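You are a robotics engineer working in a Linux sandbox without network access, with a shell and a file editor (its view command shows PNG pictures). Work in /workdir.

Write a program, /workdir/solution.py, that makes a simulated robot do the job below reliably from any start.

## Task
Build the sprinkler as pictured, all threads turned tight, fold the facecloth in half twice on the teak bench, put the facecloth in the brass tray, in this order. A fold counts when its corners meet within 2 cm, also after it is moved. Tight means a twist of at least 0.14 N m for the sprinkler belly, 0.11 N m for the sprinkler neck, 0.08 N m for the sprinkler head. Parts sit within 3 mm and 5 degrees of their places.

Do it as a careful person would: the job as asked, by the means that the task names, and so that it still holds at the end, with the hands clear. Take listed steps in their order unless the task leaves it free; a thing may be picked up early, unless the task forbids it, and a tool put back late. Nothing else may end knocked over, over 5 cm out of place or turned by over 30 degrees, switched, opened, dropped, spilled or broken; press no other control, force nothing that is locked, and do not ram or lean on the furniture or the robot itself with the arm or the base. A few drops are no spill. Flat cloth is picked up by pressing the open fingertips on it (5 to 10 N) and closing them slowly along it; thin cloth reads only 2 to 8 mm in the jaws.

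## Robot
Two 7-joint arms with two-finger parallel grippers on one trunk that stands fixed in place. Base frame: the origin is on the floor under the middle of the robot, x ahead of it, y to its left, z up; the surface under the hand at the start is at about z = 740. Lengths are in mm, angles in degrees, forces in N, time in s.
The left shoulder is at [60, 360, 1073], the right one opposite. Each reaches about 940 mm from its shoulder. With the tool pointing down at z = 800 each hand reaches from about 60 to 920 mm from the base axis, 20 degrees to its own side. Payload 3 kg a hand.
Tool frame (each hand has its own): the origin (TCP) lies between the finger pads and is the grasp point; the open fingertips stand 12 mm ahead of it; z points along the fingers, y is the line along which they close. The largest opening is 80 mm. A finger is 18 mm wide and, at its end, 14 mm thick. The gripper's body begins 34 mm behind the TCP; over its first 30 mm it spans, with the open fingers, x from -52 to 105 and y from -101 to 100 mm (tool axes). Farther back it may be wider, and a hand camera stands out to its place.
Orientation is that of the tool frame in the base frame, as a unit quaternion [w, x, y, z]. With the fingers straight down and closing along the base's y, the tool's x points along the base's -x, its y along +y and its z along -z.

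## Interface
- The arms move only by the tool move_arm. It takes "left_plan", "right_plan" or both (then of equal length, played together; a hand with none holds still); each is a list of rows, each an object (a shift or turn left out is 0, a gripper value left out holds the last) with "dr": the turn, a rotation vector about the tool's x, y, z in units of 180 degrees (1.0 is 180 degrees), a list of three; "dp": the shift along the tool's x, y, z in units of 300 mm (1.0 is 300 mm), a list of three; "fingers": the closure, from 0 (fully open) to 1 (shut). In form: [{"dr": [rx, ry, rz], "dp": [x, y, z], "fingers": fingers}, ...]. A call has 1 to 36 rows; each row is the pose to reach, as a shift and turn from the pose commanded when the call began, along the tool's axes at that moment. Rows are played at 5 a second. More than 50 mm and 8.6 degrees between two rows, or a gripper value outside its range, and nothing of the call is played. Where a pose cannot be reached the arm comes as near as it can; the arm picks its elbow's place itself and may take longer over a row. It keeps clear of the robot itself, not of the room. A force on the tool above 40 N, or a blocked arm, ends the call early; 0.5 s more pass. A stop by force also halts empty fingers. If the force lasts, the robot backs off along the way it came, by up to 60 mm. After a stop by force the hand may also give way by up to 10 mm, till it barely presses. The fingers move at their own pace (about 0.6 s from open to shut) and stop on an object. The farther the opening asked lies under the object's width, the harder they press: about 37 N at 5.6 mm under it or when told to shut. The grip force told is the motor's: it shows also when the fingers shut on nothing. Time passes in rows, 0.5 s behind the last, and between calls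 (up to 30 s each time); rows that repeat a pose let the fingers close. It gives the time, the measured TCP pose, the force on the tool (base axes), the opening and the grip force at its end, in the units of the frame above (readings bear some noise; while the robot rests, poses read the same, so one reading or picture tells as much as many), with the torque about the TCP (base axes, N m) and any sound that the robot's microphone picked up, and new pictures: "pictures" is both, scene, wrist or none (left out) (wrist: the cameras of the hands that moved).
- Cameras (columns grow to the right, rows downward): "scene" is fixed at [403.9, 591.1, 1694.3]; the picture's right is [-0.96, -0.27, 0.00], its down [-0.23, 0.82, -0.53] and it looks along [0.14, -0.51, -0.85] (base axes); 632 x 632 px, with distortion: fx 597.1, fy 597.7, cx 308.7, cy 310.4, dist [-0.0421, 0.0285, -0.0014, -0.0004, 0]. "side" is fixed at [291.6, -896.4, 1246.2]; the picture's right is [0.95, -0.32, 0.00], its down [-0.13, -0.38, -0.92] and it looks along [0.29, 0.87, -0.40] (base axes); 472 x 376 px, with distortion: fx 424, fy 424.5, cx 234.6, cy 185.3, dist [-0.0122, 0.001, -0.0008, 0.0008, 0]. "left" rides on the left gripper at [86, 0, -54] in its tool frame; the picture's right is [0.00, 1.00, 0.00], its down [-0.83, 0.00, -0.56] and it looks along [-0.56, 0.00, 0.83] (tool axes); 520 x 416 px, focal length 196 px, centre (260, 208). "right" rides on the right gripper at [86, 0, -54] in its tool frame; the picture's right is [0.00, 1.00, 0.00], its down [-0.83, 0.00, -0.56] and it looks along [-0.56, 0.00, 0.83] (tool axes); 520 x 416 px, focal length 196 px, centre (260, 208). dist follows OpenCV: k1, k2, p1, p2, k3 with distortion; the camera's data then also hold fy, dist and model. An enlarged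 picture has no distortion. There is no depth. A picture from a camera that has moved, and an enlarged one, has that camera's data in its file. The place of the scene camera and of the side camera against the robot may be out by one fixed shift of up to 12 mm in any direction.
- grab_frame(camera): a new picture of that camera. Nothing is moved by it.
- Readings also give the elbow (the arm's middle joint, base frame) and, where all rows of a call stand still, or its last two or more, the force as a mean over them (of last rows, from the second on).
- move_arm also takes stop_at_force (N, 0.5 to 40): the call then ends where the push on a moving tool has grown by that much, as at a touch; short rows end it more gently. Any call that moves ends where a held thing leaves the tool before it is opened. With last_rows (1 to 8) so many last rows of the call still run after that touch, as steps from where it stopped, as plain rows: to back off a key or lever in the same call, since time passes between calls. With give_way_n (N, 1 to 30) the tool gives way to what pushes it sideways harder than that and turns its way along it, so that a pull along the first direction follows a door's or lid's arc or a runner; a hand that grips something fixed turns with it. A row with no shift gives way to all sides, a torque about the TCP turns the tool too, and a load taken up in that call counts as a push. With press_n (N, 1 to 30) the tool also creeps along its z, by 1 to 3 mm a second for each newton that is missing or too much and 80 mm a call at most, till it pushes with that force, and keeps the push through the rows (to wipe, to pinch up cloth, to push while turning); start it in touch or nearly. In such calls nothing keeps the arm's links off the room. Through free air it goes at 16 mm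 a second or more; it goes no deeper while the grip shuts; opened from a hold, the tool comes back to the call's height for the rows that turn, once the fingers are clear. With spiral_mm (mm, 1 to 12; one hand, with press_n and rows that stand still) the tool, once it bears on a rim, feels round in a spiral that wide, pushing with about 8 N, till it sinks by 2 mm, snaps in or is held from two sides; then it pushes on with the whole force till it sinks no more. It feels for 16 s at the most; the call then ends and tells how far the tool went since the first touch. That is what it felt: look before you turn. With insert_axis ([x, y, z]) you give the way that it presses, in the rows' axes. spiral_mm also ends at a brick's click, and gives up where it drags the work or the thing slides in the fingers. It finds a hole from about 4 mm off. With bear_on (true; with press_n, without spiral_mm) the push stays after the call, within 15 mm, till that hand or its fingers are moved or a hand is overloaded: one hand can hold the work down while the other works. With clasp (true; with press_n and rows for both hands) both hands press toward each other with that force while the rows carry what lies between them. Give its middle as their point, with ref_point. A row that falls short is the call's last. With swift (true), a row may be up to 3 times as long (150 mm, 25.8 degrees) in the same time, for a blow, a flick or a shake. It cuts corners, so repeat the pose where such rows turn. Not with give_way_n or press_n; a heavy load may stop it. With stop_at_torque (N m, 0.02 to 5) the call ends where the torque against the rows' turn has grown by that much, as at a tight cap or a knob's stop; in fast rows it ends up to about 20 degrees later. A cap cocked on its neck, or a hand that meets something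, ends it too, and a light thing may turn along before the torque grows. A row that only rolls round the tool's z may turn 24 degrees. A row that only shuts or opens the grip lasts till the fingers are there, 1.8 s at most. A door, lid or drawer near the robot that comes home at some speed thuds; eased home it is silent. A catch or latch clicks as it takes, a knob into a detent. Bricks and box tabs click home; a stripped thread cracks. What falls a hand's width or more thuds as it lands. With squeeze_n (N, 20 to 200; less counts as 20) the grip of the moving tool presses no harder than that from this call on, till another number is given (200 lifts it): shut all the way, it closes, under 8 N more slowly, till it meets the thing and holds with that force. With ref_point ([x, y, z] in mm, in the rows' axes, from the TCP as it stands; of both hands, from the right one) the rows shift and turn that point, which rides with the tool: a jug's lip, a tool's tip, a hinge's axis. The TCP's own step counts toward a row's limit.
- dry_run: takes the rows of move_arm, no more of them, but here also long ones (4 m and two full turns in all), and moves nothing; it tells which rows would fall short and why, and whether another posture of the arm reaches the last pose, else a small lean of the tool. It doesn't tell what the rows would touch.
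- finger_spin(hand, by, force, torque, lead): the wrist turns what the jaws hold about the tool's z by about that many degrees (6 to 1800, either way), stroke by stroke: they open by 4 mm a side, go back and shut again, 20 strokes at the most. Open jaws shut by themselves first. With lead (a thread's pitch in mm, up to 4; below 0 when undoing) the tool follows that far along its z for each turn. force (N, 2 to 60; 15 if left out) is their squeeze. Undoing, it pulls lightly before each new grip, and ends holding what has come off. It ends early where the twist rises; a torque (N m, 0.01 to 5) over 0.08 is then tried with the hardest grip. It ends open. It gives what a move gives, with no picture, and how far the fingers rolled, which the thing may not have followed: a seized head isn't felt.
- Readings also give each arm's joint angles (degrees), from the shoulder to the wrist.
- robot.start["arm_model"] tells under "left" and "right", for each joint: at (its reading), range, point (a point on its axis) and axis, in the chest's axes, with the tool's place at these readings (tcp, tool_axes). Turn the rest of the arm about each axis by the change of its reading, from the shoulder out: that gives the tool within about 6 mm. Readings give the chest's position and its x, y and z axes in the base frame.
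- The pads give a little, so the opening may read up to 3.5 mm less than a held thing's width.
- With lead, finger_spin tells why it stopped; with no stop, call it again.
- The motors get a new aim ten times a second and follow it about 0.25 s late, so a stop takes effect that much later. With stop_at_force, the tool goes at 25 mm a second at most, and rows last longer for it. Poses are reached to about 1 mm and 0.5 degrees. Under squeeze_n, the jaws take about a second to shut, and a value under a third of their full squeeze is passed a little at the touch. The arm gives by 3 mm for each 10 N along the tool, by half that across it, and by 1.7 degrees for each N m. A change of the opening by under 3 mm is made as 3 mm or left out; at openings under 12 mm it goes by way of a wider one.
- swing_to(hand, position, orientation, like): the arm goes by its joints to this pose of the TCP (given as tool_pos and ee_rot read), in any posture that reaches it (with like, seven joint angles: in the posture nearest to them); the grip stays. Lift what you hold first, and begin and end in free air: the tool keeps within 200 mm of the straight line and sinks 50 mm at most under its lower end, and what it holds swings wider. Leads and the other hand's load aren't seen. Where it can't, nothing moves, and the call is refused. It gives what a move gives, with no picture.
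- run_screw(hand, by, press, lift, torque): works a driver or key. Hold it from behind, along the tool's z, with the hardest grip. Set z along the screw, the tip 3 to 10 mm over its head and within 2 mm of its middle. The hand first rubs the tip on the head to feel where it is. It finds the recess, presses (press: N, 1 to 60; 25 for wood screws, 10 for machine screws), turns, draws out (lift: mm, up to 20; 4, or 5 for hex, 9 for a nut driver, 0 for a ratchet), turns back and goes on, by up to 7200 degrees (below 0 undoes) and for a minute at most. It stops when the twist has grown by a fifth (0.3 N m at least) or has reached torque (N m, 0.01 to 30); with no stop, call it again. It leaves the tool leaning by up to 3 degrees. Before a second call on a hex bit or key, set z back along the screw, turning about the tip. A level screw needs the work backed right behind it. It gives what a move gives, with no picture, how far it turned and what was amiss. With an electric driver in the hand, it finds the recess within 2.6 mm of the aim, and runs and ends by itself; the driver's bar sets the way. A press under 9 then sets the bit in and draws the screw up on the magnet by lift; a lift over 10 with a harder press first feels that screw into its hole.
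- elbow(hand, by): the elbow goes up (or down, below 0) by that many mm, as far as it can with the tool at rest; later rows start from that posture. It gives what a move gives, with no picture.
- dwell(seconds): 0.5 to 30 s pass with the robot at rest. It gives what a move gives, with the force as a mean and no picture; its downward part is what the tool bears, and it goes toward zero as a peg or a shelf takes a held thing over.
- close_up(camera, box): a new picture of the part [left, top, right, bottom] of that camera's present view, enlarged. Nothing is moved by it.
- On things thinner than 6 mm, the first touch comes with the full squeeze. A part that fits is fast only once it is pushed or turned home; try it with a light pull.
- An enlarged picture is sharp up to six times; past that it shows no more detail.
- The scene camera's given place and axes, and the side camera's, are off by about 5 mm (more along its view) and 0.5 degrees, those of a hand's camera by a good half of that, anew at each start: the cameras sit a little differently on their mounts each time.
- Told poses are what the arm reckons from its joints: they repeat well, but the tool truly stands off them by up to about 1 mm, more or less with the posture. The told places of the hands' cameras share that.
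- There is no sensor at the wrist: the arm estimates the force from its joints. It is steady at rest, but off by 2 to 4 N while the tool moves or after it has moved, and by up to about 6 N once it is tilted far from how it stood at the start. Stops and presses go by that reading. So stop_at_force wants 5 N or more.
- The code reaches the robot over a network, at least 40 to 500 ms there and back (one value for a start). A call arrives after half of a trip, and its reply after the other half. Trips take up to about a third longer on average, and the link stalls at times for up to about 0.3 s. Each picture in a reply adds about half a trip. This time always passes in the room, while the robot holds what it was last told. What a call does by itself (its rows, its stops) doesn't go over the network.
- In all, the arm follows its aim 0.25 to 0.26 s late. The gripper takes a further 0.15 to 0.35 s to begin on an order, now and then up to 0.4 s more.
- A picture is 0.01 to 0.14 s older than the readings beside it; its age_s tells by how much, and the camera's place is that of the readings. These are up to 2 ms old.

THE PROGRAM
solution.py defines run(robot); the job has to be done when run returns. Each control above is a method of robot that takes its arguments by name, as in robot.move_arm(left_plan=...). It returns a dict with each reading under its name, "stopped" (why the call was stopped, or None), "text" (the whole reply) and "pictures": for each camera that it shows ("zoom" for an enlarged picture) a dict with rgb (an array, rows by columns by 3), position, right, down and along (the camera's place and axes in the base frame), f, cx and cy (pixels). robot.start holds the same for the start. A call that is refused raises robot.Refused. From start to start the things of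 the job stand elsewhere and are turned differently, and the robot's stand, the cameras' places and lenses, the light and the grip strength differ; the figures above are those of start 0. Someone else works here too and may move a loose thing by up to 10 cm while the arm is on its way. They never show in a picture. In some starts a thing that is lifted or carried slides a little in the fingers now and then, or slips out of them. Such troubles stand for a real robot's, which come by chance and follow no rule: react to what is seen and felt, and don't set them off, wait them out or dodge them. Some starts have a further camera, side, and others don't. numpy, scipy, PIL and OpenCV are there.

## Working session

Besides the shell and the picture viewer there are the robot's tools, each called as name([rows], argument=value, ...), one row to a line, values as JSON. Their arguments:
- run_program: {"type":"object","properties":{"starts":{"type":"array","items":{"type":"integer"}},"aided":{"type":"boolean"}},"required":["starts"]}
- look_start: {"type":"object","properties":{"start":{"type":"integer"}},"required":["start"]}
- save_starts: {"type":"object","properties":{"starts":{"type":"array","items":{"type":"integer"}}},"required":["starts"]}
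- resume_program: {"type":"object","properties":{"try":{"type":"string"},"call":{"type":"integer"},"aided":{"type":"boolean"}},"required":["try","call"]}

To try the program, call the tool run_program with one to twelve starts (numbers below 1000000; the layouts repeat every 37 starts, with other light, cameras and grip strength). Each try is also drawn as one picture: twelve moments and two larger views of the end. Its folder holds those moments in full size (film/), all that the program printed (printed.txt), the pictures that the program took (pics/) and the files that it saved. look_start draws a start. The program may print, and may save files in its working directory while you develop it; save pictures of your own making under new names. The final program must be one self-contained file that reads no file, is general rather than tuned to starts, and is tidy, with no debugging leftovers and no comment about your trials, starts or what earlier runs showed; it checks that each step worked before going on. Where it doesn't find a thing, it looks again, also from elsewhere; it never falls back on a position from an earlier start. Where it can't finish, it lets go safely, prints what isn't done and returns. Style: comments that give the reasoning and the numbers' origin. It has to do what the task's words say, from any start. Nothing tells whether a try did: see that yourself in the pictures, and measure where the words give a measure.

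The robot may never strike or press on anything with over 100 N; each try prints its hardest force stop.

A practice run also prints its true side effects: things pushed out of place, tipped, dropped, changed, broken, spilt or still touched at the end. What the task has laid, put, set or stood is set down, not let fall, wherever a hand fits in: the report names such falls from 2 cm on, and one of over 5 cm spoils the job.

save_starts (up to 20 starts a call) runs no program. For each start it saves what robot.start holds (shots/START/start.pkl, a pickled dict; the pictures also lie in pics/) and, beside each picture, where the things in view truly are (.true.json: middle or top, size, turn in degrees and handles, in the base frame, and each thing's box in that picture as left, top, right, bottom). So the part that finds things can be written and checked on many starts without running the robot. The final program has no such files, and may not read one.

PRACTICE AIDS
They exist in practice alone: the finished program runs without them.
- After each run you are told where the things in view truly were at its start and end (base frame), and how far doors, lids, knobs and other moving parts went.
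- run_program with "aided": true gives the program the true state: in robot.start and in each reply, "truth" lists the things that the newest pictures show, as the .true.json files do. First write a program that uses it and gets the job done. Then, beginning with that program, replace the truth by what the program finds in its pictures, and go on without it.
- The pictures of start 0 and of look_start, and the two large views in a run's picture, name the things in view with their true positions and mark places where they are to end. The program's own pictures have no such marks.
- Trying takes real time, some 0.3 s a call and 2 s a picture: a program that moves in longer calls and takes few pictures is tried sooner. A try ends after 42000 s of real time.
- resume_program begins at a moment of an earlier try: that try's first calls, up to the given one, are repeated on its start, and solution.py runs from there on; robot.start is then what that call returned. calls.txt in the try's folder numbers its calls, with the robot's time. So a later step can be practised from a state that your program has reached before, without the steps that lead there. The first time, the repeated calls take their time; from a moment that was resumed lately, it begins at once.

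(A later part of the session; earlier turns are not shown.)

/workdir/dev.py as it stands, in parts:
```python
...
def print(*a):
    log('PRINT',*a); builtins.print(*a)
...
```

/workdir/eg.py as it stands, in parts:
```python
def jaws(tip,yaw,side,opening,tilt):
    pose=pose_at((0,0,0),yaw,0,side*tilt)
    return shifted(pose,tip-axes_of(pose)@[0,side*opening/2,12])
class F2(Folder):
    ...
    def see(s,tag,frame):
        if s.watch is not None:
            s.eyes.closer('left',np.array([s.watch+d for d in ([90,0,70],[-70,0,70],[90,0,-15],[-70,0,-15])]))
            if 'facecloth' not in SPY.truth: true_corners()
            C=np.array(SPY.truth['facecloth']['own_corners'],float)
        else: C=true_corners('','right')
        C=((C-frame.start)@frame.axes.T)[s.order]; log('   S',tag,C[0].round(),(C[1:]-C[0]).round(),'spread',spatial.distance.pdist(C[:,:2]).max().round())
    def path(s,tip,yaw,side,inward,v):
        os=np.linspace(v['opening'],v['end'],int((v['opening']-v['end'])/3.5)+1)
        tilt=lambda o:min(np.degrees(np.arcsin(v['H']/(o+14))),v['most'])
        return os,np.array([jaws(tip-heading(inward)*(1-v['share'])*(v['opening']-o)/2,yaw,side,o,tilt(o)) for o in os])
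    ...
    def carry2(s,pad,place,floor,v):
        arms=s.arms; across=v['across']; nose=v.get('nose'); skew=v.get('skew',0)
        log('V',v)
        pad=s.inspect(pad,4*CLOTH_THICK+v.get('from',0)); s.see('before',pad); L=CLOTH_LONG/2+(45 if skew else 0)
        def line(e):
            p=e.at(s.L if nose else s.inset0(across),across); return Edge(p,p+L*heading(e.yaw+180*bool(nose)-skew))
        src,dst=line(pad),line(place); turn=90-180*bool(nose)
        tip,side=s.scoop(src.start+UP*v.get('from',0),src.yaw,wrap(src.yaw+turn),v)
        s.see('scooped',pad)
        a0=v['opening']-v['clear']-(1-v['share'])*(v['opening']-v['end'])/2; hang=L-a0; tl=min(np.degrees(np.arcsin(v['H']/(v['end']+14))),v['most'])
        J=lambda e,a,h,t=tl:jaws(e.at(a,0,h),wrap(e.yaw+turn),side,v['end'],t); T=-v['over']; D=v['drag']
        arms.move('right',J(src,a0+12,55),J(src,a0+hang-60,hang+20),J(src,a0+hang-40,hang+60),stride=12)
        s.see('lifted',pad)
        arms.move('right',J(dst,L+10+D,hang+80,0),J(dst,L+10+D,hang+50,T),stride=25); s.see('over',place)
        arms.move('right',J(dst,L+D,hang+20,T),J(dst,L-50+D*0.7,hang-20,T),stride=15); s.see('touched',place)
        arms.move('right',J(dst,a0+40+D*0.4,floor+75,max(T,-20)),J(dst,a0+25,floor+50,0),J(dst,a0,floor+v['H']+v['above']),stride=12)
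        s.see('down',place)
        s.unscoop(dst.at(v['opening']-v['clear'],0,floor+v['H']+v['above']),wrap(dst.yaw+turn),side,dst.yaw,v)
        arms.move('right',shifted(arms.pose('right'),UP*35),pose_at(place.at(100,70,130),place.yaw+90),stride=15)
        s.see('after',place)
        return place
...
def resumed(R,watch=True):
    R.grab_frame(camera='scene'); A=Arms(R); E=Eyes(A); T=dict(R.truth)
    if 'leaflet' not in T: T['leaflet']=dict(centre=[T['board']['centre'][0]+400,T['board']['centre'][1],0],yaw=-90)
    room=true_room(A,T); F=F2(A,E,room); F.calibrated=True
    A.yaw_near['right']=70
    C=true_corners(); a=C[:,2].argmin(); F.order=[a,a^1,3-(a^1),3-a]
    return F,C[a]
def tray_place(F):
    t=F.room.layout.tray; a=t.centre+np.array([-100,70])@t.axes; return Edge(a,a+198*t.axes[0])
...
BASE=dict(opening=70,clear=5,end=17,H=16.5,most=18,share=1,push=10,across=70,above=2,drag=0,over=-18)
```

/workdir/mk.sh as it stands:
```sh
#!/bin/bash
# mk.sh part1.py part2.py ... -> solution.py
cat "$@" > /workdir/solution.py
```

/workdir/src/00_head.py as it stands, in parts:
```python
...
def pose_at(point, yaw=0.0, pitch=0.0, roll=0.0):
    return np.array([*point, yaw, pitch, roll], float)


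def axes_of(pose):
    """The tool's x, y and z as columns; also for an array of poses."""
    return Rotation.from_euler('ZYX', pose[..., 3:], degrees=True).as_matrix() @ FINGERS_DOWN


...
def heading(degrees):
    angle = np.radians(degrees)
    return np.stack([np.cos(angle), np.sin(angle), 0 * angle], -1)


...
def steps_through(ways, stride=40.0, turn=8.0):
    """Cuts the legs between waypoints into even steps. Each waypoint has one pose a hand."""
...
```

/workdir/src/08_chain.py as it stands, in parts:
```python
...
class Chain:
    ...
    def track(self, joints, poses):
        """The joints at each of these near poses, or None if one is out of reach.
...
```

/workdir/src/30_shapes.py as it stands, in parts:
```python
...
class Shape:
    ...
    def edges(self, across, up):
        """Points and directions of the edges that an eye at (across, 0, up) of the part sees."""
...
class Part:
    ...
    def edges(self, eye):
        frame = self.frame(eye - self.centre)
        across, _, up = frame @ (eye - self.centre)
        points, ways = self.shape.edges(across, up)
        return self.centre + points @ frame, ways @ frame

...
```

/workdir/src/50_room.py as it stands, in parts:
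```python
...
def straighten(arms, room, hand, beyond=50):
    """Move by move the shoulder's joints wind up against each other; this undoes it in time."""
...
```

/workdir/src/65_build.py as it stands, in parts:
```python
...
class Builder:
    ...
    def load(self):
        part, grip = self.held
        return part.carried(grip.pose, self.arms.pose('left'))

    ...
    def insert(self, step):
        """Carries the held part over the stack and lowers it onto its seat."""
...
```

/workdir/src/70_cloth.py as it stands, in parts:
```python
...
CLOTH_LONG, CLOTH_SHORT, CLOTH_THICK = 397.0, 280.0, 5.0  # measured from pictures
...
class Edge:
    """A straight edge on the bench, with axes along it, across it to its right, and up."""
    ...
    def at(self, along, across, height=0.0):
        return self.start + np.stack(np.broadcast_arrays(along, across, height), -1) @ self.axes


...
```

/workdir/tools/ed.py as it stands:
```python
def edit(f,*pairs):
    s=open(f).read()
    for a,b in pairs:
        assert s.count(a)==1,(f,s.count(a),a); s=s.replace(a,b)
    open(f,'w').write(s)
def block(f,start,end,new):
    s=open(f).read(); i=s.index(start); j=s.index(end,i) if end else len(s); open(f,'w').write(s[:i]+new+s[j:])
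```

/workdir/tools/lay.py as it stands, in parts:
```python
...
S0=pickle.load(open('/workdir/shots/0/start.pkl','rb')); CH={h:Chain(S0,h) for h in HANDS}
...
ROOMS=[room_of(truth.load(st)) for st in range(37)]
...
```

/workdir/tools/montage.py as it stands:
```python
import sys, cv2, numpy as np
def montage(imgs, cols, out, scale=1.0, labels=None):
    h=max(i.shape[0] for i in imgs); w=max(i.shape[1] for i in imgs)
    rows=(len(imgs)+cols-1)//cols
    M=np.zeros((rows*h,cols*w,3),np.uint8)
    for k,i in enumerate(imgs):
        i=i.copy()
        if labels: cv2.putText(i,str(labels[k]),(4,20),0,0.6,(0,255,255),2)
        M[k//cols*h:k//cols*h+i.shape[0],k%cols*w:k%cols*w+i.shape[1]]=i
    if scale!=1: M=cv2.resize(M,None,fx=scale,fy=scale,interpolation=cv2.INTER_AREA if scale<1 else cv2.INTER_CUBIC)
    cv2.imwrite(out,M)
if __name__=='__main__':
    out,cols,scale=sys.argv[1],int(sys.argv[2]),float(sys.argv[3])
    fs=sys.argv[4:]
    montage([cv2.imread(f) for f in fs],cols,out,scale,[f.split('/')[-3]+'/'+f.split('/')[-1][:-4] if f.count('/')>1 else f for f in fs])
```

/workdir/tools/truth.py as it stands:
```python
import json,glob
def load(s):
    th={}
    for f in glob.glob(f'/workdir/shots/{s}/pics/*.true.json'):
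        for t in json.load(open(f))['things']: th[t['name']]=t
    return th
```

```bash
cd /workdir && cat tools/env.py; sed -n 1,60p tools/reach.py
```

```text
import glob
for _f in sorted(glob.glob('/workdir/src/*.py')): exec(compile(open(_f).read(),_f,'exec'))
import pickle, json, sys, time
sys.path.insert(0,'/workdir/tools')
from montage import montage
SH={s.name:s for s in (FOOT,BELLY,THIMBLE,NECK,COLLAR,HEAD)}
def shots(run,mount=None):
    out=[]
    for rec in pickle.load(open(f'/workdir/runs/{run}/shots.pkl','rb')):
        tag,p,png,T=rec[:4]
        p=dict(p,rgb=cv2.imdecode(png,1)); out.append((tag,p,T,rec[4] if len(rec)>4 else 80))
    return out
def filepic(n):
    p=json.load(open(n+'.json')); p['rgb']=cv2.imread(n+'.png')[:,:,::-1].copy(); return p
def overlay(view,parts,S=1,crop=None,col=(255,0,255)):
    im=cv2.resize(view.rgb[:,:,::-1],None,fx=S,fy=S,interpolation=cv2.INTER_CUBIC)
    fr=cv2.resize(view.free,None,fx=S,fy=S,interpolation=cv2.INTER_NEAREST); im[fr==0]=im[fr==0]*0.6+np.array([80,0,0])
    for p in parts:
        for q in (view.project(p.edges(view.place)[0])+0.5)*S-0.5:
            if np.abs(q).max()<1e4: cv2.circle(im,tuple((q*4).round().astype(int).tolist()),4 if S>1 else 2,col,-1,cv2.LINE_AA,2)
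    if crop:
        c=((view.project(parts[0].centre)+0.5)*S); r=parts[0].shape.reach*1.25*view.scale(parts[0].centre)*S
        M=np.array([[1,0,r-c[0]],[0,1,r-c[1]]])*crop/(2*r); im=cv2.warpAffine(im,M,(crop,crop),flags=cv2.INTER_AREA)
    return im
import os
exec(open('/workdir/dev.py').read().split("def log(")[0])
def log(*a): print(*map(fmt,a))
class _S: truth={}
SPY=_S()
def pics(run):
    d=sorted(glob.glob(f'/workdir/runs/{run}*'))[0] if not run.startswith('/') else run; out={}
    fs=sorted([f for f in glob.glob(d+'/pics/*.png') if not os.path.basename(f).startswith('000_')],key=lambda f:int(os.path.basename(f).split('_')[0]))
    for f,(n,p,T,w) in zip(fs,pickle.load(open(d+'/shots.pkl','rb'))): out[n]=(dict(p,rgb=cv2.imread(f)[:,:,::-1].copy()),T,w)
    return out
def mosaic(P,ns,m):
    ps=[P[n][0] for n in ns]; rgb=np.vstack([np.hstack([ps[0]['rgb'],ps[1]['rgb']]),np.hstack([ps[2]['rgb'],ps[3]['rgb']])])
    return View({**ps[0],'rgb':rgb},m,80)
def mount_of(run):
    import re
    l=[x for x in open(glob.glob(f'/workdir/runs/{run}*')[0]+'/log.txt') if 'mount' in x][-1]
    a,b=re.findall(r'\[([^\]]*)\]',l)[:2]; f=lambda s:[float(x) if x not in('-','') else 0 for x in s.split(' ')]
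    return np.r_[f(a),np.radians(f(b))]

def survey_views(run,k=0):
    P=pics(run); N=list(P); m=mount_of(run); i=[j for j,n in enumerate(N) if P[n][0]['f']<200][k]
    SPY.truth=P[N[i+12]][1]
    return [View(P[N[i]][0],m,80)]+[mosaic(P,N[i+1+4*j:i+5+4*j],m) for j in range(3)]
# offline: runs the Folder's choreography on a fake robot that only tracks the joints. usage: reach.py [layouts] [D along]
exec(open('/workdir/tools/lay.py').read().split("if __name__")[0])
def probe(*a): pass
def log(*a): pass
DA=float(sys.argv[2]) if len(sys.argv)>2 else 50
class FA:
    def __init__(s,room):
        s.room=room; s.chain=CH; s.p={h:pose_at(S0[h+'_tool_pos']) for h in HANDS}; s.q={h:CH[h].told.copy() for h in HANDS}; s.w={h:80 for h in HANDS}; s.robot=s; s.worst={}; s.pts=room.obstacles(); s.tag=''; s.reply={h+k:0 for h in HANDS for k in('_finger_force','_contact_force')}
    def dwell(s,**k): pass
    def pose(s,h): return s.p[h].copy()
    def joints(s,h): return s.q[h]
    def width(s,h): return s.w[h]
    def note(s,k,v):
        import inspect
        if v<s.worst.get(k,(1e9,))[0]: s.worst[k]=(round(v),'/'.join([f.function for f in inspect.stack(0) if f.function in dir(Folder) and f.function not in('go','spread_out')][:2]),*s.p['left'][:3].round().astype(int).tolist(),*s.p['right'][:3].round().astype(int).tolist())
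    def glide(s,ways,**k):
        if 'stop_at_force' in k:
            a=np.array([s.p[h] for h in HANDS]); b=np.array([ways[h][0] for h in HANDS]); d0=norm((a[0]-a[1])[:3]); d1=norm((b[0]-b[1])[:3]); t=(d1-40-d0)/(d1-d0)
            s.move_all({h:[p] for h,p in zip(HANDS,a+(b-a)*t)}); return False
        s.move_all(ways); return True
    def move_all(s,ways,opening=None,**k):
        hands=list(ways); pts=np.array([[s.p[h],*ways[h]] for h in hands]).swapaxes(0,1)
        for st in steps_through(pts,40,10):
            for h,p in zip(hands,st):
                q=CH[h].track(s.q[h],p[None])
                if q is None: s.note('FAIL '+h,-norm(backed(p,207)[:3]-SHOULDER[h])); s.worst['q']=(0,s.q[h].round().tolist(),p.round().tolist())
                else: s.q[h]=q[0]
                s.p[h]=p; s.note('reach '+h,800-norm(backed(p,207)[:3]-SHOULDER[h]))
                s.note('link',s.room.ball_gap(*CH[h].balls(s.q[h]),s.pts))
                if p[2]>800: s.note('hand',s.room.gap(p,40,s.pts))
            B=[CH[h].balls(s.q[h]) for h in HANDS]
            B=[(np.vstack([c,s.p[h][:3]+np.array([[0,-65,-65],[0,65,-65],[65,0,-70]])@axes_of(s.p[h]).T]),np.r_[r,42,42,45]) for (c,r),h in zip(B,HANDS)]
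            s.note('arms',(spatial.distance.cdist(B[0][0],B[1][0])-B[0][1][:,None]-B[1][1]).min())
    def move(s,h,*w,**k): s.move_all({h:w},**k)
    def feel(s,h,*w,**k): s.move(h,*[at_height(x,max(x[2],755)) for x in w]); return False
    def grip(s,*a,**k): pass
    def raise_elbow(s,h):
        c=CH[h]; P=c.forward(s.q[h])[0]; z0=P[3][2]
        if abs((P[3]-P[0])@unit(np.cross(P[4]-P[0],UP)))<=60: return
        for _ in range(200):
            P,ax,_=c.forward(s.q[h]); J=np.c_[np.cross(ax,P[7]-P[:7])/300,ax].T; n=np.linalg.svd(J)[2][-1]
            g=(np.cross(ax[:3],P[3]-P[:3])[:,2])@n[:3]; q=c.track(s.q[h]+np.sign(g)*n*1.5,s.p[h][None])
            if not q or c.forward(q[0])[0][3][2]<=P[3][2] or P[3][2]>z0+100: break
            s.q[h]=q[0]
    def play(s,*a,**k): return True
    def unwind(s,h): s.q[h]=CH[h].track(CH[h].told,steps_through([pose_at(S0[h+'_tool_pos']),s.p[h]]))[-1]
def check(*a): pass
def stripe_shown(*a): return 1
WAY=float(sys.argv[3]) if len(sys.argv)>3 else -135
class F2(Folder):
    def holds(s,h): return False
    def pinch(s,h,*a): s.arms.w[h]=a[2].least+1; Folder.pinch(s,h,*a); return True
    def find_tail(s,*k): return s.strip_edge(),0
    def pick_up(s):
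        straighten(s.arms,s.room,'right',25)
        s.go('right',pose_at((s.front+300,s.end+230,1100),pitch=15)); s.take_corner('right',Corner(np.array([s.front+350,s.end+200,740]),36,1),[130]); s.arms.move('right',leaned('right',pose_at((s.front+310,s.end+170,1260),s.arms.pose('right')[3])))
        s.k=getattr(s,'k',0)+1; return Corner(0,WAY+s.arms.pose('right')[3],1) if s.k>1 else None
    def inspect(s,edge,h):
        try: Folder.inspect(s,edge,h)
        except AttributeError: pass
```

```bash
cd /workdir && cat tools/lay.py | head -30; cat > /tmp/t1.py <<'E'
exec(open('/workdir/tools/lay.py').read().split("if __name__")[0])
exec(open('/workdir/eg.py').read().split("class F2")[0])
print(CH['right'].low,CH['right'].high)
E
python3 /tmp/t1.py
```

```text
exec(open('/workdir/tools/env.py').read())
import truth
np.set_printoptions(precision=1,suppress=True,linewidth=200)
S0=pickle.load(open('/workdir/shots/0/start.pkl','rb')); CH={h:Chain(S0,h) for h in HANDS}
def room_of(T):
    L=Layout.__new__(Layout); b=T['sprinkler board']; t=T['brass tray']; B=T['teak bench']['top']
    l=T.get('sprinkler leaflet') or dict(centre=[b['centre'][0]+400,b['centre'][1],0],yaw=-90)
    L.board=Oblong(b['centre'],b['yaw']+90,BOARD_SIZE); L.tray=Oblong(t['centre'],t['yaw']+90,TRAY_SIZE)
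    L.leaflet=Oblong(np.array(l['centre'])-83*heading(l['yaw']+90),l['yaw']+90,(30,420)); L.front=B[0]-399; L.wall=B[1]+650
    R=Room(L,CH); R.parts['foot']=stack_at(np.array(T['sprinkler foot']['centre']),5); return R
ROOMS=[room_of(truth.load(st)) for st in range(37)]
if __name__=='__main__':
    im=np.full((4*330,10*200,3),255,np.uint8)[:,:1600]; im=np.full((5*260,8*220,3),255,np.uint8)
    for k,R in enumerate(ROOMS):
        L=R.layout; x0=L.front; yR=L.wall-1297; ox,oy=220*(k%8),260*(k//8)
        P=lambda p:(int(ox+110-(p[1]+50)*0.22),int(oy+255-p[0]*0.22))
        def poly(q,c): cv2.polylines(im,[np.array([P(p) for p in q])],True,c,1,cv2.LINE_AA)
        poly([(x0,430),(x0,yR+150),(x0+150,yR),(x0+798,yR),(x0+798,430)],(0,0,0))
        poly(L.tray.corners(),(0,160,200)); 
        f=L.leaflet.centre-15*L.leaflet.axes[0]; poly([np.clip(f+L.leaflet.axes[0]*d+L.leaflet.axes[1]*w,-999,[2000,430,2000]) for d,w in((0,-210),(0,210),(193,210),(193,-210))],(200,0,0))
        cv2.circle(im,P(R.parts['foot'].centre),8,(0,128,0),1)
        eh=-20; e=heading(eh); s=heading(eh-90); a=np.array([x0+80,0,BENCH]); a[1]=min(q[1]-(q[0]-a[0])*np.tan(np.radians(eh)) for q in L.tray.corners())-45
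        poly([a,a+400*e,a+400*e+140*s,a+140*s],(200,0,200)); poly([a-120*s,a+400*e-120*s],(0,0,255))
        for h,r in (('left',790),('right',790)): 
            t=np.radians(np.arange(-90,91,5)); q=SHOULDER[h][:2]+r*np.c_[np.cos(t),np.sin(t)]; q=q[(q[:,1]<430)&(q[:,1]>-530)]; cv2.polylines(im,[np.array([P(p) for p in q])],False,(170,170,170),1,cv2.LINE_AA)
        cv2.putText(im,str(k),(ox+5,oy+250),0,0.5,(0,0,0))
    cv2.imwrite('v/a.png',im)
[-164.  -99. -164.    6. -164.  -33. -209.] [164.  99. 164. 174. 164. 179. 119.]
```

```bash
cd /workdir && cat > /tmp/t1.py <<'E'
exec(open('/workdir/tools/lay.py').read().split("if __name__")[0])
exec(open('/workdir/eg.py').read().split("class F2")[0])
ch=CH['right']; home=pose_at(S0['right_tool_pos'])
res={}
for R in ROOMS:
    t=R.layout.tray
    for name,d,turn in (('A',180,-90),('A2',180,-270),('B',0,90),('B2',0,-90)):
        way=t.yaw+d; p=t.centre-100*heading(way); e=Edge(p,p+198*heading(way)); yaw=way+turn
        side=np.sign(axes_of(pose_at(p,yaw))[:,1]@heading(way)); best=-99
        for over in range(0,61,10):
            J=lambda a,h,tl:jaws(e.at(a,0,h),yaw,side,17,tl)
            ways=[home,pose_at((560,-330,950),yaw),J(215,213,0),J(215,183,-over),J(205,153,-over),J(160,113,-over),J(113,79,max(-over,-20)),J(90,54,0),J(65,22,18)]
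            if ch.track(ch.told,steps_through(ways,turn=8)): best=over
            else: break
        res.setdefault(name,[]).append(best)
for k,v in res.items(): print(k,v)
print([int(R.layout.tray.centre[0]) for R in ROOMS])
E
python3 /tmp/t1.py
```

```text
A [60, 60, 60, 30, 20, 60, 40, 60, 60, 60, 60, 30, 20, 60, 60, 60, 60, 60, 40, 60, 30, 60, 60, 60, 60, 10, 60, 60, 60, 60, 60, 60, 60, 60, 60, 60, 60]
A2 [-99, -99, -99, 0, -99, -99, -99, -99, -99, -99, -99, -99, -99, -99, -99, -99, -99, -99, -99, -99, -99, -99, -99, -99, -99, -99, -99, -99, -99, -99, -99, -99, -99, -99, -99, -99, -99]
B [20, 20, 20, 20, 60, 40, 50, 30, 40, 10, 40, 50, 40, 50, 50, 60, 60, 40, 40, 20, 30, 30, 20, 50, 40, 50, 30, 40, 30, 10, 30, 20, 60, 20, 60, 10, 20]
B2 [-99, -99, -99, -99, -99, -99, -99, -99, -99, -99, -99, -99, -99, -99, -99, -99, -99, -99, -99, -99, -99, -99, -99, -99, -99, -99, -99, -99, -99, -99, -99, -99, -99, -99, -99, -99, -99]
[544, 532, 535, 544, 462, 452, 488, 499, 524, 619, 525, 452, 496, 504, 456, 424, 457, 463, 477, 561, 489, 480, 586, 411, 585, 448, 455, 448, 603, 564, 469, 550, 453, 539, 500, 529, 546]
```

```bash
cd /workdir && cat > e14.py <<'E'
@guarded
def run(R):
    F,c=resumed(R); pad=Edge(c,c+198*heading(-20)); straighten(F.arms,F.room,'right',25); place=tray_place(F)
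    v=dict(nose=1,drag=20,over=28)
    F.carry2(pad,place,4,{**BASE,**v})
    F.carry2(place,place,4,{**BASE,**v,'from':4})
E
./mk.sh src/*.py dev.py ef.py eg.py e14.py
```

```text
(no output)
```

resume_program(try="041_start3", call=102, aided=true)

```text
start 3: the program ran to its end; ended at 338 s after 42 calls; force stops 0; side effects: none; picture: runs/046_start3/film.png
truly, at the start (base frame, mm): sprinkler foot middle [574.0, 222.0, 769.0], turned 83.0 degrees; sieve thimble middle [436.0, 353.0, 762.0], turned -24.0 degrees; petal collar middle [395.0, 175.0, 751.0], turned -55.0 degrees; sprinkler belly middle [660.0, 301.0, 776.0], turned -102.0 degrees; sprinkler neck middle [514.0, 320.0, 761.0], turned -154.0 degrees; sprinkler head middle [405.0, 266.0, 763.0], turned -143.0 degrees; facecloth middle [720.0, -393.0, 761.0], its own corners [[650.0, -307.0, 765.0], [737.0, -280.0, 743.0], [749.0, -327.0, 748.0], [624.0, -464.0, 745.0]], 27% lying open; teak bench top [733.0, 128.0, 740.0], turned -90.0 degrees; towel tray top [544.0, -35.0, 744.0], turned -72.0 degrees; sprinkler board middle [550.0, 270.0, 745.0], turned -89.0 degrees; brass tray middle [544.0, -35.0, 749.0], turned -72.0 degrees; sprinkler leaflet middle [862.0, 198.0, 873.0], turned -86.0 degrees
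truly, at the end (base frame, mm): sprinkler foot middle [574.0, 222.0, 769.0], turned 83.0 degrees; sieve thimble middle [436.0, 353.0, 762.0], turned -24.0 degrees; petal collar middle [395.0, 175.0, 751.0], turned -55.0 degrees; sprinkler belly middle [660.0, 301.0, 776.0], turned -102.0 degrees; sprinkler neck middle [514.0, 320.0, 761.0], turned -154.0 degrees; sprinkler head middle [405.0, 266.0, 763.0], turned -143.0 degrees; facecloth middle [545.0, -33.0, 758.0], its own corners [[447.0, 31.0, 761.0], [427.0, 6.0, 754.0], [437.0, 7.0, 747.0], [468.0, 9.0, 747.0]], 26% lying open; teak bench top [733.0, 128.0, 740.0], turned -90.0 degrees; towel tray top [567.0, -26.0, 744.0], turned -72.0 degrees; brass tray middle [567.0, -26.0, 749.0], turned -72.0 degrees; sprinkler board middle [550.0, 270.0, 745.0], turned -89.0 degrees; sprinkler leaflet middle [862.0, 198.0, 873.0], turned -86.0 degrees
```

```bash
cd /workdir; cut -c1-200 runs/046_start3/log.txt | grep -v " V " | head -24
```

```text
 263 #4   unwound [0.2 -3.8 0 119.8 -0.2 64.1 0] [590.4 -358.8 1093 0.23 0 -0.11]
 266 #6   piece [[-7 6] [192 -10] [3 146] [196 135]]
 266 #7    S before [7 -5 3] [[2 -3 5] [-8 11 17] [8 11 26]] spread 17
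 278 #11   scooped True off [0.64 -0.17 0.61 -0.14 0.14 -0.7] end [0.29 0.28 -5 -0.03 -0.01 0.42] w 15.5
 278 #12    S scooped [7 -5 3] [[2 -3 5] [-8 11 17] [8 10 25]] spread 17
 282 #14    S lifted [52 4 29] [[-4 -8 12] [-28 1 17] [-30 -8 42]] spread 31
 287 #16    S over [-12 2 30] [[-6 -4 6] [-27 3 7] [-35 -7 30]] spread 35
 290 #18    S touched [5 1 7] [[-13 -4 1] [-30 4 6] [-18 -8 18]] spread 30
 294 #20    S down [17 2 7] [[-14 -3 3] [-29 5 10] [-10 -5 18]] spread 30
 301 #23    S after [29 -2 7] [[-14 -3 2] [-29 5 8] [-11 -6 18]] spread 30
 304 #25   piece [[-1 -6] [199 -7] [-6 134] [197 140]]
 304 #26    S before [30 5 7] [[-14 -3 2] [-29 5 8] [-11 -6 18]] spread 30
 315 #30   scooped True off [0.17 -0.37 0.81 0.05 0.24 -0.6] end [-0.87 -0.19 -4.4 -0.65 -0.37 0.36] w 15.8
 315 #31    S scooped [31 -1 7] [[-13 -5 2] [-29 3 9] [-8 -7 18]] spread 30
 320 #33    S lifted [51 -10 49] [[-11 -3 6] [-47 15 6] [-51 1 33]] spread 51
 323 #35    S over [-12 8 38] [[-0 -19 12] [-21 -9 7] [-25 -28 36]] spread 37
 326 #37    S touched [26 7 7] [[-30 -7 0] [-55 -8 13] [-34 -27 24]] spread 56
 330 #39    S down [44 4 7] [[-30 -9 0] [-40 -11 7] [-12 -27 15]] spread 41
 338 #42    S after [41 5 7] [[-30 -8 0] [-40 -10 7] [-13 -27 14]] spread 41
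```

```bash
cd /workdir && python3 - <<'E'
import sys; sys.path.insert(0,'tools')
from ed import *
edit('eg.py',("def line(e):","def line(e,more=0):"),("bool(nose)-skew))","bool(nose)-skew-more))"),("src,dst=line(pad),line(place)","src,dst=line(pad),line(place,v.get('swing',0))"),
("L=CLOTH_LONG/2+(45 if skew else 0)","L=CLOTH_LONG/2+(45 if skew else 0)+v.get('swing',0)"),
("; s.see('over',place)",""),("; s.see('touched',place)",""),
("J(dst,a0+25,floor+50,0)","J(dst,a0+25,floor+50,0 if T<0 else T)"),("J(dst,L+10+D,hang+80,0)","J(dst,L+10+D,hang+80,0 if T<0 else T)"))
E
cat > e14.py <<'E'
@guarded
def run(R):
    F,c=resumed(R); pad=Edge(c,c+198*heading(-20)); straighten(F.arms,F.room,'right',25); place=tray_place(F)
    v=dict(across=24,swing=25,above=5,opening=66)
    F.carry2(pad,place,4,{**BASE,**v})
    F.carry2(place,place,4,{**BASE,**v,'from':4})
E
./mk.sh src/*.py dev.py ef.py eg.py e14.py
```

```text
(no output)
```

resume_program(try="041_start3", call=102, aided=true)

```text
start 3: the program ran to its end; ended at 336 s after 38 calls; force stops 0; side effects: none; picture: runs/047_start3/film.png
truly, at the start (base frame, mm): sprinkler foot middle [574.0, 222.0, 769.0], turned 83.0 degrees; sieve thimble middle [436.0, 353.0, 762.0], turned -24.0 degrees; petal collar middle [395.0, 175.0, 751.0], turned -55.0 degrees; sprinkler belly middle [660.0, 301.0, 776.0], turned -102.0 degrees; sprinkler neck middle [514.0, 320.0, 761.0], turned -154.0 degrees; sprinkler head middle [405.0, 266.0, 763.0], turned -143.0 degrees; facecloth middle [720.0, -393.0, 761.0], its own corners [[650.0, -307.0, 765.0], [737.0, -280.0, 743.0], [749.0, -327.0, 748.0], [624.0, -464.0, 745.0]], 27% lying open; teak bench top [733.0, 128.0, 740.0], turned -90.0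 degrees; towel tray top [544.0, -35.0, 744.0], turned -72.0 degrees; sprinkler board middle [550.0, 270.0, 745.0], turned -89.0 degrees; brass tray middle [544.0, -35.0, 749.0], turned -72.0 degrees; sprinkler leaflet middle [862.0, 198.0, 873.0], turned -86.0 degrees
truly, at the end (base frame, mm): sprinkler foot middle [574.0, 222.0, 769.0], turned 83.0 degrees; sieve thimble middle [436.0, 353.0, 762.0], turned -24.0 degrees; petal collar middle [395.0, 175.0, 751.0], turned -55.0 degrees; sprinkler belly middle [660.0, 301.0, 776.0], turned -102.0 degrees; sprinkler neck middle [514.0, 320.0, 761.0], turned -154.0 degrees; sprinkler head middle [405.0, 266.0, 763.0], turned -143.0 degrees; facecloth middle [539.0, -64.0, 757.0], its own corners [[453.0, -5.0, 777.0], [440.0, -11.0, 756.0], [453.0, 8.0, 753.0], [447.0, 7.0, 747.0]], 26% lying open; teak bench top [733.0, 128.0, 740.0], turned -90.0 degrees; towel tray top [549.0, -35.0, 744.0], turned -72.0 degrees; brass tray middle [549.0, -35.0, 749.0], turned -72.0 degrees; sprinkler board middle [550.0, 270.0, 745.0], turned -89.0 degrees; sprinkler leaflet middle [862.0, 198.0, 873.0], turned -86.0 degrees
```

```bash
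cd /workdir; cut -c1-200 runs/047_start3/log.txt | grep -v " V " | head -24
```

```text
 263 #4   unwound [-3.3 -3.6 3.4 119.6 0 64.3 -0.1] [590.7 -359.1 1091.7 0.23 0.34 -0.23]
 266 #6   piece [[-7 6] [191 -9] [3 146] [196 135]]
 266 #7    S before [7 -5 3] [[2 -3 5] [-8 11 17] [8 11 26]] spread 17
 278 #11   scooped True off [1.3 -0.49 0.86 0.16 -0.11 0.28] end [0.18 0.7 -0.05 0.14 -0.07 -0.66] w 14.6
 278 #12    S scooped [42 -2 9] [[-2 -4 12] [1 8 21] [4 5 48]] spread 12
 283 #14    S lifted [166 -1 210] [[-2 -4 12] [0 8 22] [2 6 49]] spread 12
 293 #18    S down [48 19 17] [[-1 -4 12] [-3 6 22] [-1 5 49]] spread 11
 301 #21    S after [14 3 7] [[4 -2 5] [-14 11 8] [-1 11 25]] spread 22
 303 #23   piece [[-5 11] [192 50] [-23 156] [169 189]]
 303 #24    S before [18 -11 7] [[3 -3 5] [-12 14 8] [2 11 25]] spread 22
 315 #28   scooped True off [0.58 0.15 0.86 0.19 0.14 0.28] end [1.4 0.98 -2.2 -0.07 -0.35 -0.39] w 15.8
 315 #29    S scooped [42 -8 10] [[-1 -3 12] [3 11 12] [11 6 44]] spread 15
 320 #31    S lifted [166 -8 208] [[-1 -4 11] [1 11 12] [5 6 43]] spread 15
 328 #35    S down [53 12 16] [[2 -4 12] [-4 11 12] [1 9 42]] spread 17
 336 #38    S after [21 0 7] [[6 1 6] [-12 15 9] [2 13 30]] spread 23
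```

```bash
cd /workdir
python3 tools/seq.py 041 | cut -c1-520
```

```text
== 041_start10
 #13 Hinf/0.97 c1 R6.3 !#25[right : row 1] trail(29,-68,0.95) c3 !#34[stopped in row 8 (left hand): the held thing left the tool; ] L7.8 #43 3rd(306,-10,1,s0.1) c0 R7 span370 t(100,38|332|.05,.69) t(82,19|284|.04,.96) t(95,20|326|.25,.96) t(99,16|350|.55,.96) t(92,16|394|.98,.95) t(99,20|346|.38,.94) => its edge did not stay straight 200s
 #88 H0/-0 R0 R5.9 !#113[right : row 1] #116 H45/0.85 c3(27) R8.9 !#127[right : row 1] trail(-73,74,0.26) => no corner trailed 334s
 #140 H0/-0 R3 #158 H45/0.65 c3 R6.3 !#169[right : row 1] trail(79,-49,0.93) c1 L8.1 #186 3rd(282,23,0.58,s0) => no third corner was seen 497s
 !#194[right : row 1] #197 H0/-0 R4.4 #215 H45/0.9 c3 R4.8 !#226[right : row 1] trail(17,-59,0.9) c1 L7 #243 3rd(302,-31,0.98,s0.18) c2 R6.3 span376 t(33,19|395|.98,.97) t(35,22|397|.98,.97) L5.5 R4.1 t(32,25|398|.97,.98) P R8.9 P P R15.2 P => DONE 865s
== 041_start11
 #15 Hinf/0.96 c1 R7.6 trail(28,28,0.94) c3 L8 #42 3rd(274,-64,0.95,s0.16) c0 R7 span346 t(50,18|393|.98,.96) t(52,19|393|.97,.97) L6.7 R4.4 t(32,18|395|.98,.97) P R6.5 P R8 P P R14.4 P R15.8 P => DONE 384s
 #138 H0/-0 R6.3 #156 H45/0.92 c2 R4.2 trail(11,-49,0.94) c0 L7 #184 3rd(289,-48,0.99,s0.1) c3 R8.4 span352 t(73,47|395|.97,.98) t(74,47|394|.98,.97) L7.2 R6.7 t(32,33|398|.97,.97) !#226[left : row 1] P R8.4 P P !#251[stopped in row 14 (right hand): the force on the tool passed its limit at  R16.1 P => DONE 738s
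== 041_start24
 #13 Hinf/0.98 c1 R6.4 trail(83,67,0.7) c2(71) L7.2 #41 3rd(329,14,0.9,s0.09) c0 R8 span400 !#53[left : row 4 (row 4: the arm would meet the other arm; short by 5.0 mm and => a pose was out of reach 130s
 !#59[left : row 1] #62 H0/-0 R7.2 !#80[right : row 1] #83 H45/0.93 c1 R6.4 trail(23,26,0.92) c3 L8 #110 3rd(302,-29,0.99,s0) => its halves fell the wrong way round 294s
 #118 H90/0.93 c2 R8.4 trail(5,37,0.92) c0 L6.8 #147 3rd(290,-57,0.99,s0.18) c3 R6.8 span354 t(81,13|396|.97,.97) t(81,15|395|.98,.98) L6.8 R6.4 t(38,34|378|.83,.97) t(-17,12|394|.97,.98) t(-17,13|395|.98,.98) => it lies too near the tray's rim 517s
 #200 H0/-0 R3.2 #218 H45/0.92 c1 R7.6 trail(20,1,0.97) c3 L6.4 #245 3rd(304,-19,0.99,s0) => its halves fell the wrong way round 662s
 #254 H90/0.93 c2 R5.6 trail(11,6,0.95) c0 L7.2 #283 3rd(294,-51,0.98,s0.18) c3 R7.2 span377 t(29,19|395|.96,.98) t(31,20|394|.97,.98) L5.2 R6.4 t(13,11|392|.97,.97) P R7.6 P !#340[right : row 1] P R14.8 P R19.2 P => DONE 955s
== 041_start25
 #15 Hinf/0.98 c1 !#22[stopped in row 8 (right hand): the held thing left the tool; ] R7.3 trail(12,12,0.97) c3 L6.6 #43 3rd(296,-30,0.98,s0.18) c0 R6.6 span346 t(62,13|398|.97,.96) t(62,17|399|.98,.98) L5.9 R4.3 t(32,27|398|.97,.98) P R9.2 P P R15.2 P => DONE 279s
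 #127 H0/-0 R0 R4.3 #154 H45/0.92 c2 R6.9 !#165[right : row 1] trail(5,2,0.93) c0 L4.3 #182 3rd(291,-38,0.97,s0) => its halves fell the wrong way round 450s
 #190 H90/0.93 c1 R5 trail(15,6,0.97) c3 L5.9 #219 3rd(303,-44,0.98,s0.15) c0 R6.6 span377 t(16,7|394|.97,.98) !#234[left : row 3 (row 3: the arm would meet the other arm; short by 9.0 mm and => a pose was out of reach 583s
 !#243[right : row 1] #246 H0/-0 !#251[stopped in row 4 (right hand): the held thing left the tool; ] R0 R4.3 #272 H45/0.93 c2 R7.6 !#283[right : row 1] trail(8,-6,0.94) c0 L4.6 #300 3rd(299,-67,0.98,s0.17) c3 R6.6 span371 t(74,21|396|.98,.98) t(74,23|395|.98,.99) L4.3 R4.3 t(35,26|395|.95,.97) P R7.3 P P R15.5 P => DONE 934s
== 041_start28
 #13 Hinf/0.96 c1 R7.2 trail(30,25,0.97) c3 L7.4 #40 3rd(282,-61,0.99,s0.17) c0 R7.2 span350 t(70,13|395|.98,.89) t(97,-27|369|.74,.95) t(28,-28|392|.98,.94) t(37,-20|393|.98,.96) L4.6 R4.4 t(46,30|396|.97,.89) t(24,-2|395|.97,.94) t(26,-2|396|.97,.97) L6.1 R6.3 t(24,25|394|.98,.89) t(26,-25|383|.78,.97) t(-24,-27|394|.97,.96) t(-20,-26|395|.98,.98) => it lies too near the tray's rim 313s
 #133 H0/-0 R0 R4.2 #158 H45/0.94 c0 R6.5 !#169[right : row 1] trail(23,-3,0.96) c2 L4.2 #186 3rd(283,-28,0.99,s0) => its halves fell the wrong way round 486s
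 #197 H90/0.36 R5.1 #215 H45/0.77 c0 R6.7 !#226[right : row 1] trail(65,15,0.69) c2(18) L6.8 #243 3rd(257,30,0.56,s0.29) => no third corner was seen 655s
 #252 H0/0 R0 R6.1 #279 H45/0.91 c0 R8.2 trail(44,-41,0.96) c2 L6.8 #306 3rd(252,28,0.4,s0.08) => no third corner was seen 837s
 #314 H0/-0 R0 R4.2 #341 H45/0.93 c1 R7.2 trail(19,12,0.97) c3 L7 #368 3rd(300,-32,0.98,s0) => its halves fell the wrong way round 1023s
== 041_start3
 #13 Hinf/1 c1 R7.1 !#25[right : row 1] trail(25,-61,0.86) c3 L7.1 #42 3rd(306,-24,0.99,s0.1) c0 R7.8 span372 t(99,24|343|.49,.96) t(66,20|397|.98,.97) t(65,22|395|.98,.97) L4.7 R6.5 t(26,11|394|.97,.98) P R9.3 P P R15.8 P => DONE 336s
 #129 H0/-0 R7.8 #147 H45/0.93 c2 R7.8 !#158[right : row 1] trail(28,-41,0.94) c0 L7.4 #175 3rd(293,-45,0.98,s0) => its halves fell the wrong way round 491s
 #183 H90/0.55 R7.8 #201 H45/0.77 c3(11) !#208[stopped in row 5 (right hand): the held thing left the tool; ] R6.5 !#213[right : row 1] trail(34,-14,0.95) c1 L7.8 #230 3rd(279,-49,0.97,s0) => its halves fell the wrong way round 646s
 #241 H90/0.91 c0 R8.1 !#253[right : row 1] trail(5,-13,0.96) c2 L6.2 #270 3rd(293,-50,0.99,s0.15) c1 R8.4 span374 t(27,28|396|.98,.98) t(28,28|395|.98,.98) L5.9 R8.4 t(30,21|389|.92,.98) P R9 P !#326[right : row 1] P R18 P => DONE 961s
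== 041_start4
 #15 Hinf/0.97 c1 R6.4 trail(27,66,0.9) c3 L6.8 #42 3rd(275,-45,0.99,s0.16) c0 R6.8 span334 t(76,16|397|.98,.96) t(78,19|396|.98,.98) L7.2 R6 t(29,23|396|.98,.97) !#81[left : row 1] P R8.8 P P R12.8 P R16 P => DONE 341s
 #132 H0/-0 R0 R4 #159 H45/0.92 c2 R7.2 !#170[right : row 1] trail(6,18,0.93) c0 L4.4 #187 3rd(290,-39,0.98,s0) => its halves fell the wrong way round 497s
 !#193[left : row 1] #198 H90/0.93 c1 R6.8 trail(11,11,0.98) c3 L6.8 #227 3rd(305,-35,0.97,s0.18) c0 R7.2 span379 t(20,11|391|.97,.96) !#242[left : row 3 (row 3: the arm would meet the other arm; short by 18.0 mm an => a pose was out of reach 647s
 !#245[left : row 5 (row 5: the arm would meet the other arm; short by 8.0 mm and => a pose was out of reach 653s
== 041_start5
 #15 Hinf/0.95 c1 R7 trail(49,-60,0.71) c3(24) L7 #42 3rd(276,-33,0.97,s0.13) c0 R8.1 span352 t(97,30|383|.65,.94) t(41,16|392|.97,.95) t(41,19|393|.98,.95) L4.2 R7 t(41,-1|385|.78,.96) t(-2,-10|394|.98,.98) t(-2,-6|394|.98,.97) L6.4 R6.2 t(29,35|394|.97,.97) P R12 P P R15.7 P => DONE 351s
 #153 H0/-0 R4.2 #171 H45/0.9 c3 R6.7 !#182[right : row 1] trail(36,-10,0.89) c1 L7 #199 3rd(317,-58,0.98,s0) => its halves fell the wrong way round 499s
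 #207 H90/0.86 c0(16) R6.2 !#218[right : row 1] trail(45,-9,0.94) c2 L7 #235 3rd(307,-25,0.91,s0.12) c1 R8.4 span371 t(53,63|395|.97,.97) t(53,63|395|.98,.98) L3.4 R7.3 t(17,26|393|.97,.92) P R7.8 P P R15.4 P => DONE 770s
```

```bash
cd /workdir && cat > /tmp/t2.py <<'E'
import pickle,numpy as np,glob
np.set_printoptions(precision=0,suppress=True,linewidth=200)
for s in (25,4,24,3,5,11):
    S,M=pickle.load(open(f'/workdir/runs/041_start{s}/moves.pkl','rb'))
    for i,(n,name,kw,r) in enumerate(M):
        if name=='move_arm' and 'left_plan' in kw and 'right_plan' in kw:
            L=np.array(r['left_tool_pos']); bad='other arm' in r['text']
            if bad or (abs(L[2]-795)<6 and np.ptp([p.get('dp',[0,0,0])[2] for p in kw['left_plan']])>0.1 and L[1]<-300):
                print(s,n,'BAD' if bad else 'ok ',L,np.array(r['right_tool_pos']),'elbows',np.array(r['left_elbow']),np.array(r['right_elbow']),np.array(r['right_joint angles']))
E
python3 /tmp/t2.py; python3 tools/p.py 4 390 312 041_start28:$(grep -E " tail " runs/041_start28/log.txt | grep -v "T tail" | sed -n '1p;3p;5p;7p' | sed 's/.*#\([0-9]*\).*/\1/' | tr '\n' ',' | sed 's/,$//')
```

```text
25 38 ok  [ 292. -366.  795.] [ 638. -607.  794.] elbows [ 195.   89. 1195.] [ 274. -511. 1268.] [ -41.   39.   18.  108.  -19.   35. -156.]
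25 58 ok  [ 329. -432.  794.] [ 647. -547.  794.] elbows [ 193.   65. 1115.] [ 279. -496. 1273.] [ -38.   38.   20.  111.  -22.   35. -163.]
25 177 ok  [ 291. -362.  796.] [ 635. -602.  796.] elbows [ 185.   87. 1202.] [ 316. -406. 1270.] [  -4.   39.  -19.  109.   20.   35. -180.]
25 214 ok  [ 290. -363.  796.] [ 635. -602.  795.] elbows [ 194.   90. 1199.] [ 242. -569. 1246.] [ 120.  -46. -142.  107.  -42.   42. -142.]
25 234 BAD [ 325. -394.  851.] [ 670. -529.  848.] elbows [ 267.  108. 1090.] [ 209. -650. 1094.] [ 103.  -85.  -96.  102.  -86.   84. -136.]
25 235 ok  [ 324. -394.  800.] [ 670. -529.  799.] elbows [ 262.  103. 1066.] [ 215. -647. 1093.] [ 104.  -83. -103.  102.  -85.   76. -136.]
25 295 ok  [ 292. -362.  794.] [ 635. -602.  795.] elbows [ 223.  101. 1188.] [ 322. -389. 1266.] [   1.   40.  -24.  109.   26.   37. -184.]
25 315 ok  [ 317. -422.  793.] [ 659. -548.  794.] elbows [ 202.   70. 1122.] [ 321. -383. 1268.] [   1.   39.  -18.  108.   20.   36. -190.]
4 37 ok  [ 292. -380.  795.] [ 637. -621.  794.] elbows [ 194.   83. 1183.] [ 264. -534. 1260.] [ -48.   42.   24.  106.  -26.   38. -153.]
4 57 ok  [ 335. -448.  795.] [ 642. -560.  795.] elbows [ 187.   60. 1098.] [ 268. -518. 1269.] [ -45.   40.   27.  111.  -29.   36. -160.]
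4 182 ok  [ 291. -378.  796.] [ 635. -618.  795.] elbows [ 221.   95. 1176.] [ 310. -432. 1270.] [ -12.   38.  -12.  108.   13.   36. -178.]
4 222 ok  [ 292. -377.  795.] [ 636. -618.  794.] elbows [ 211.   91. 1180.] [ 239. -576. 1240.] [ 119.  -47. -141.  105.  -43.   43. -143.]
4 242 BAD [ 326. -403.  855.] [ 669. -545.  848.] elbows [ 268.  109. 1094.] [ 226. -603. 1214.] [ 110.  -57. -118.  104.  -59.   59. -144.]
4 243 ok  [ 327. -403.  800.] [ 669. -544.  799.] elbows [ 262.  103. 1069.] [ 239. -608. 1188.] [ 113.  -61. -122.  102.  -63.   56. -142.]
4 245 BAD [ 326. -403.  857.] [ 669. -544.  864.] elbows [ 268.  109. 1096.] [ 222. -603. 1220.] [ 109.  -56. -116.  104.  -59.   61. -144.]
24 36 ok  [ 388. -341.  797.] [ 730. -586.  795.] elbows [ 218.   98. 1188.] [ 362. -368. 1197.] [   7.   55.  -32.   85.   35.   50. -182.]
24 53 BAD [ 454. -243.  995.] [ 821. -382.  993.] elbows [ 274.  242. 1290.] [ 336. -348. 1247.] [   6.   44.  -12.   67.    8.   68. -165.]
24 105 ok  [ 386. -343.  795.] [ 730. -582.  794.] elbows [ 225.  101. 1184.] [ 350. -410. 1215.] [  -6.   50.  -16.   87.   17.   45. -173.]
24 142 ok  [ 385. -341.  795.] [ 731. -583.  795.] elbows [ 217.   98. 1188.] [ 294. -561. 1181.] [ 129.  -60. -138.   85.  -46.   54. -140.]
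24 162 ok  [ 420. -405.  795.] [ 745. -524.  795.] elbows [ 215.   75. 1110.] [ 306. -551. 1172.] [ 131.  -62. -133.   84.  -50.   56. -148.]
24 240 ok  [ 386. -341.  794.] [ 729. -582.  793.] elbows [ 211.   94. 1189.] [ 353. -401. 1212.] [  -3.   51.  -19.   87.   21.   46. -175.]
24 278 ok  [ 386. -342.  796.] [ 729. -581.  795.] elbows [ 205.   92. 1190.] [ 293. -563. 1179.] [ 128.  -60. -137.   85.  -47.   54. -140.]
24 298 ok  [ 409. -402.  794.] [ 756. -530.  796.] elbows [ 204.   70. 1118.] [ 313. -543. 1168.] [ 133.  -62. -135.   81.  -49.   57. -150.]
3 37 ok  [ 337. -344.  794.] [ 680. -585.  795.] elbows [ 203.   96. 1202.] [ 340. -373. 1240.] [   5.   46.  -28.  100.   30.   42. -183.]
3 62 ok  [ 361. -406.  789.] [ 703. -530.  795.] elbows [ 198.   69. 1127.] [ 337. -378. 1244.] [   2.   44.  -18.   99.   19.   40. -187.]
3 170 ok  [ 336. -339.  794.] [ 681. -582.  796.] elbows [ 221.  106. 1201.] [ 318. -442. 1256.] [ -17.   41.   -3.  101.    3.   37. -167.]
3 225 ok  [ 335. -340.  795.] [ 680. -581.  796.] elbows [ 209.  100. 1204.] [ 264. -571. 1216.] [ 123.  -53. -138.   98.  -46.   48. -139.]
3 265 ok  [ 336. -340.  795.] [ 680. -579.  794.] elbows [ 198.   96. 1207.] [ 265. -569. 1217.] [ 124.  -52. -138.   99.  -45.   47. -138.]
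3 285 ok  [ 361. -401.  793.] [ 704. -526.  794.] elbows [ 195.   69. 1132.] [ 282. -561. 1203.] [ 126.  -56. -134.   96.  -50.   51. -147.]
5 87 ok  [ 317. -312.  789.] [ 658. -437.  795.] elbows [ 202.   95. 1200.] [ 294. -457. 1280.] [ -29.   37.   22.  114.  -24.   34. -152.]
5 250 ok  [ 318. -309.  795.] [ 659. -432.  795.] elbows [ 197.   96. 1209.] [ 309. -331. 1282.] [  13.   36.  -19.  114.   21.   33. -181.]
11 37 ok  [ 289. -312.  796.] [ 636. -553.  794.] elbows [ 192.  109. 1235.] [ 288. -460. 1284.] [ -26.   35.    7.  113.   -7.   32. -159.]
11 57 ok  [ 330. -378.  796.] [ 647. -494.  795.] elbows [ 195.   72. 1147.] [ 291. -449. 1286.] [ -25.   35.   12.  115.  -13.   32. -164.]
11 179 ok  [ 292. -308.  794.] [ 636. -550.  795.] elbows [ 194.  110. 1236.] [ 240. -572. 1243.] [ 118.  -48. -135.  110.  -49.   44. -133.]
11 199 ok  [ 327. -374.  795.] [ 650. -491.  795.] elbows [ 252.   98. 1103.] [ 255. -564. 1237.] [ 121.  -49. -132.  111.  -52.   45. -140.]
```

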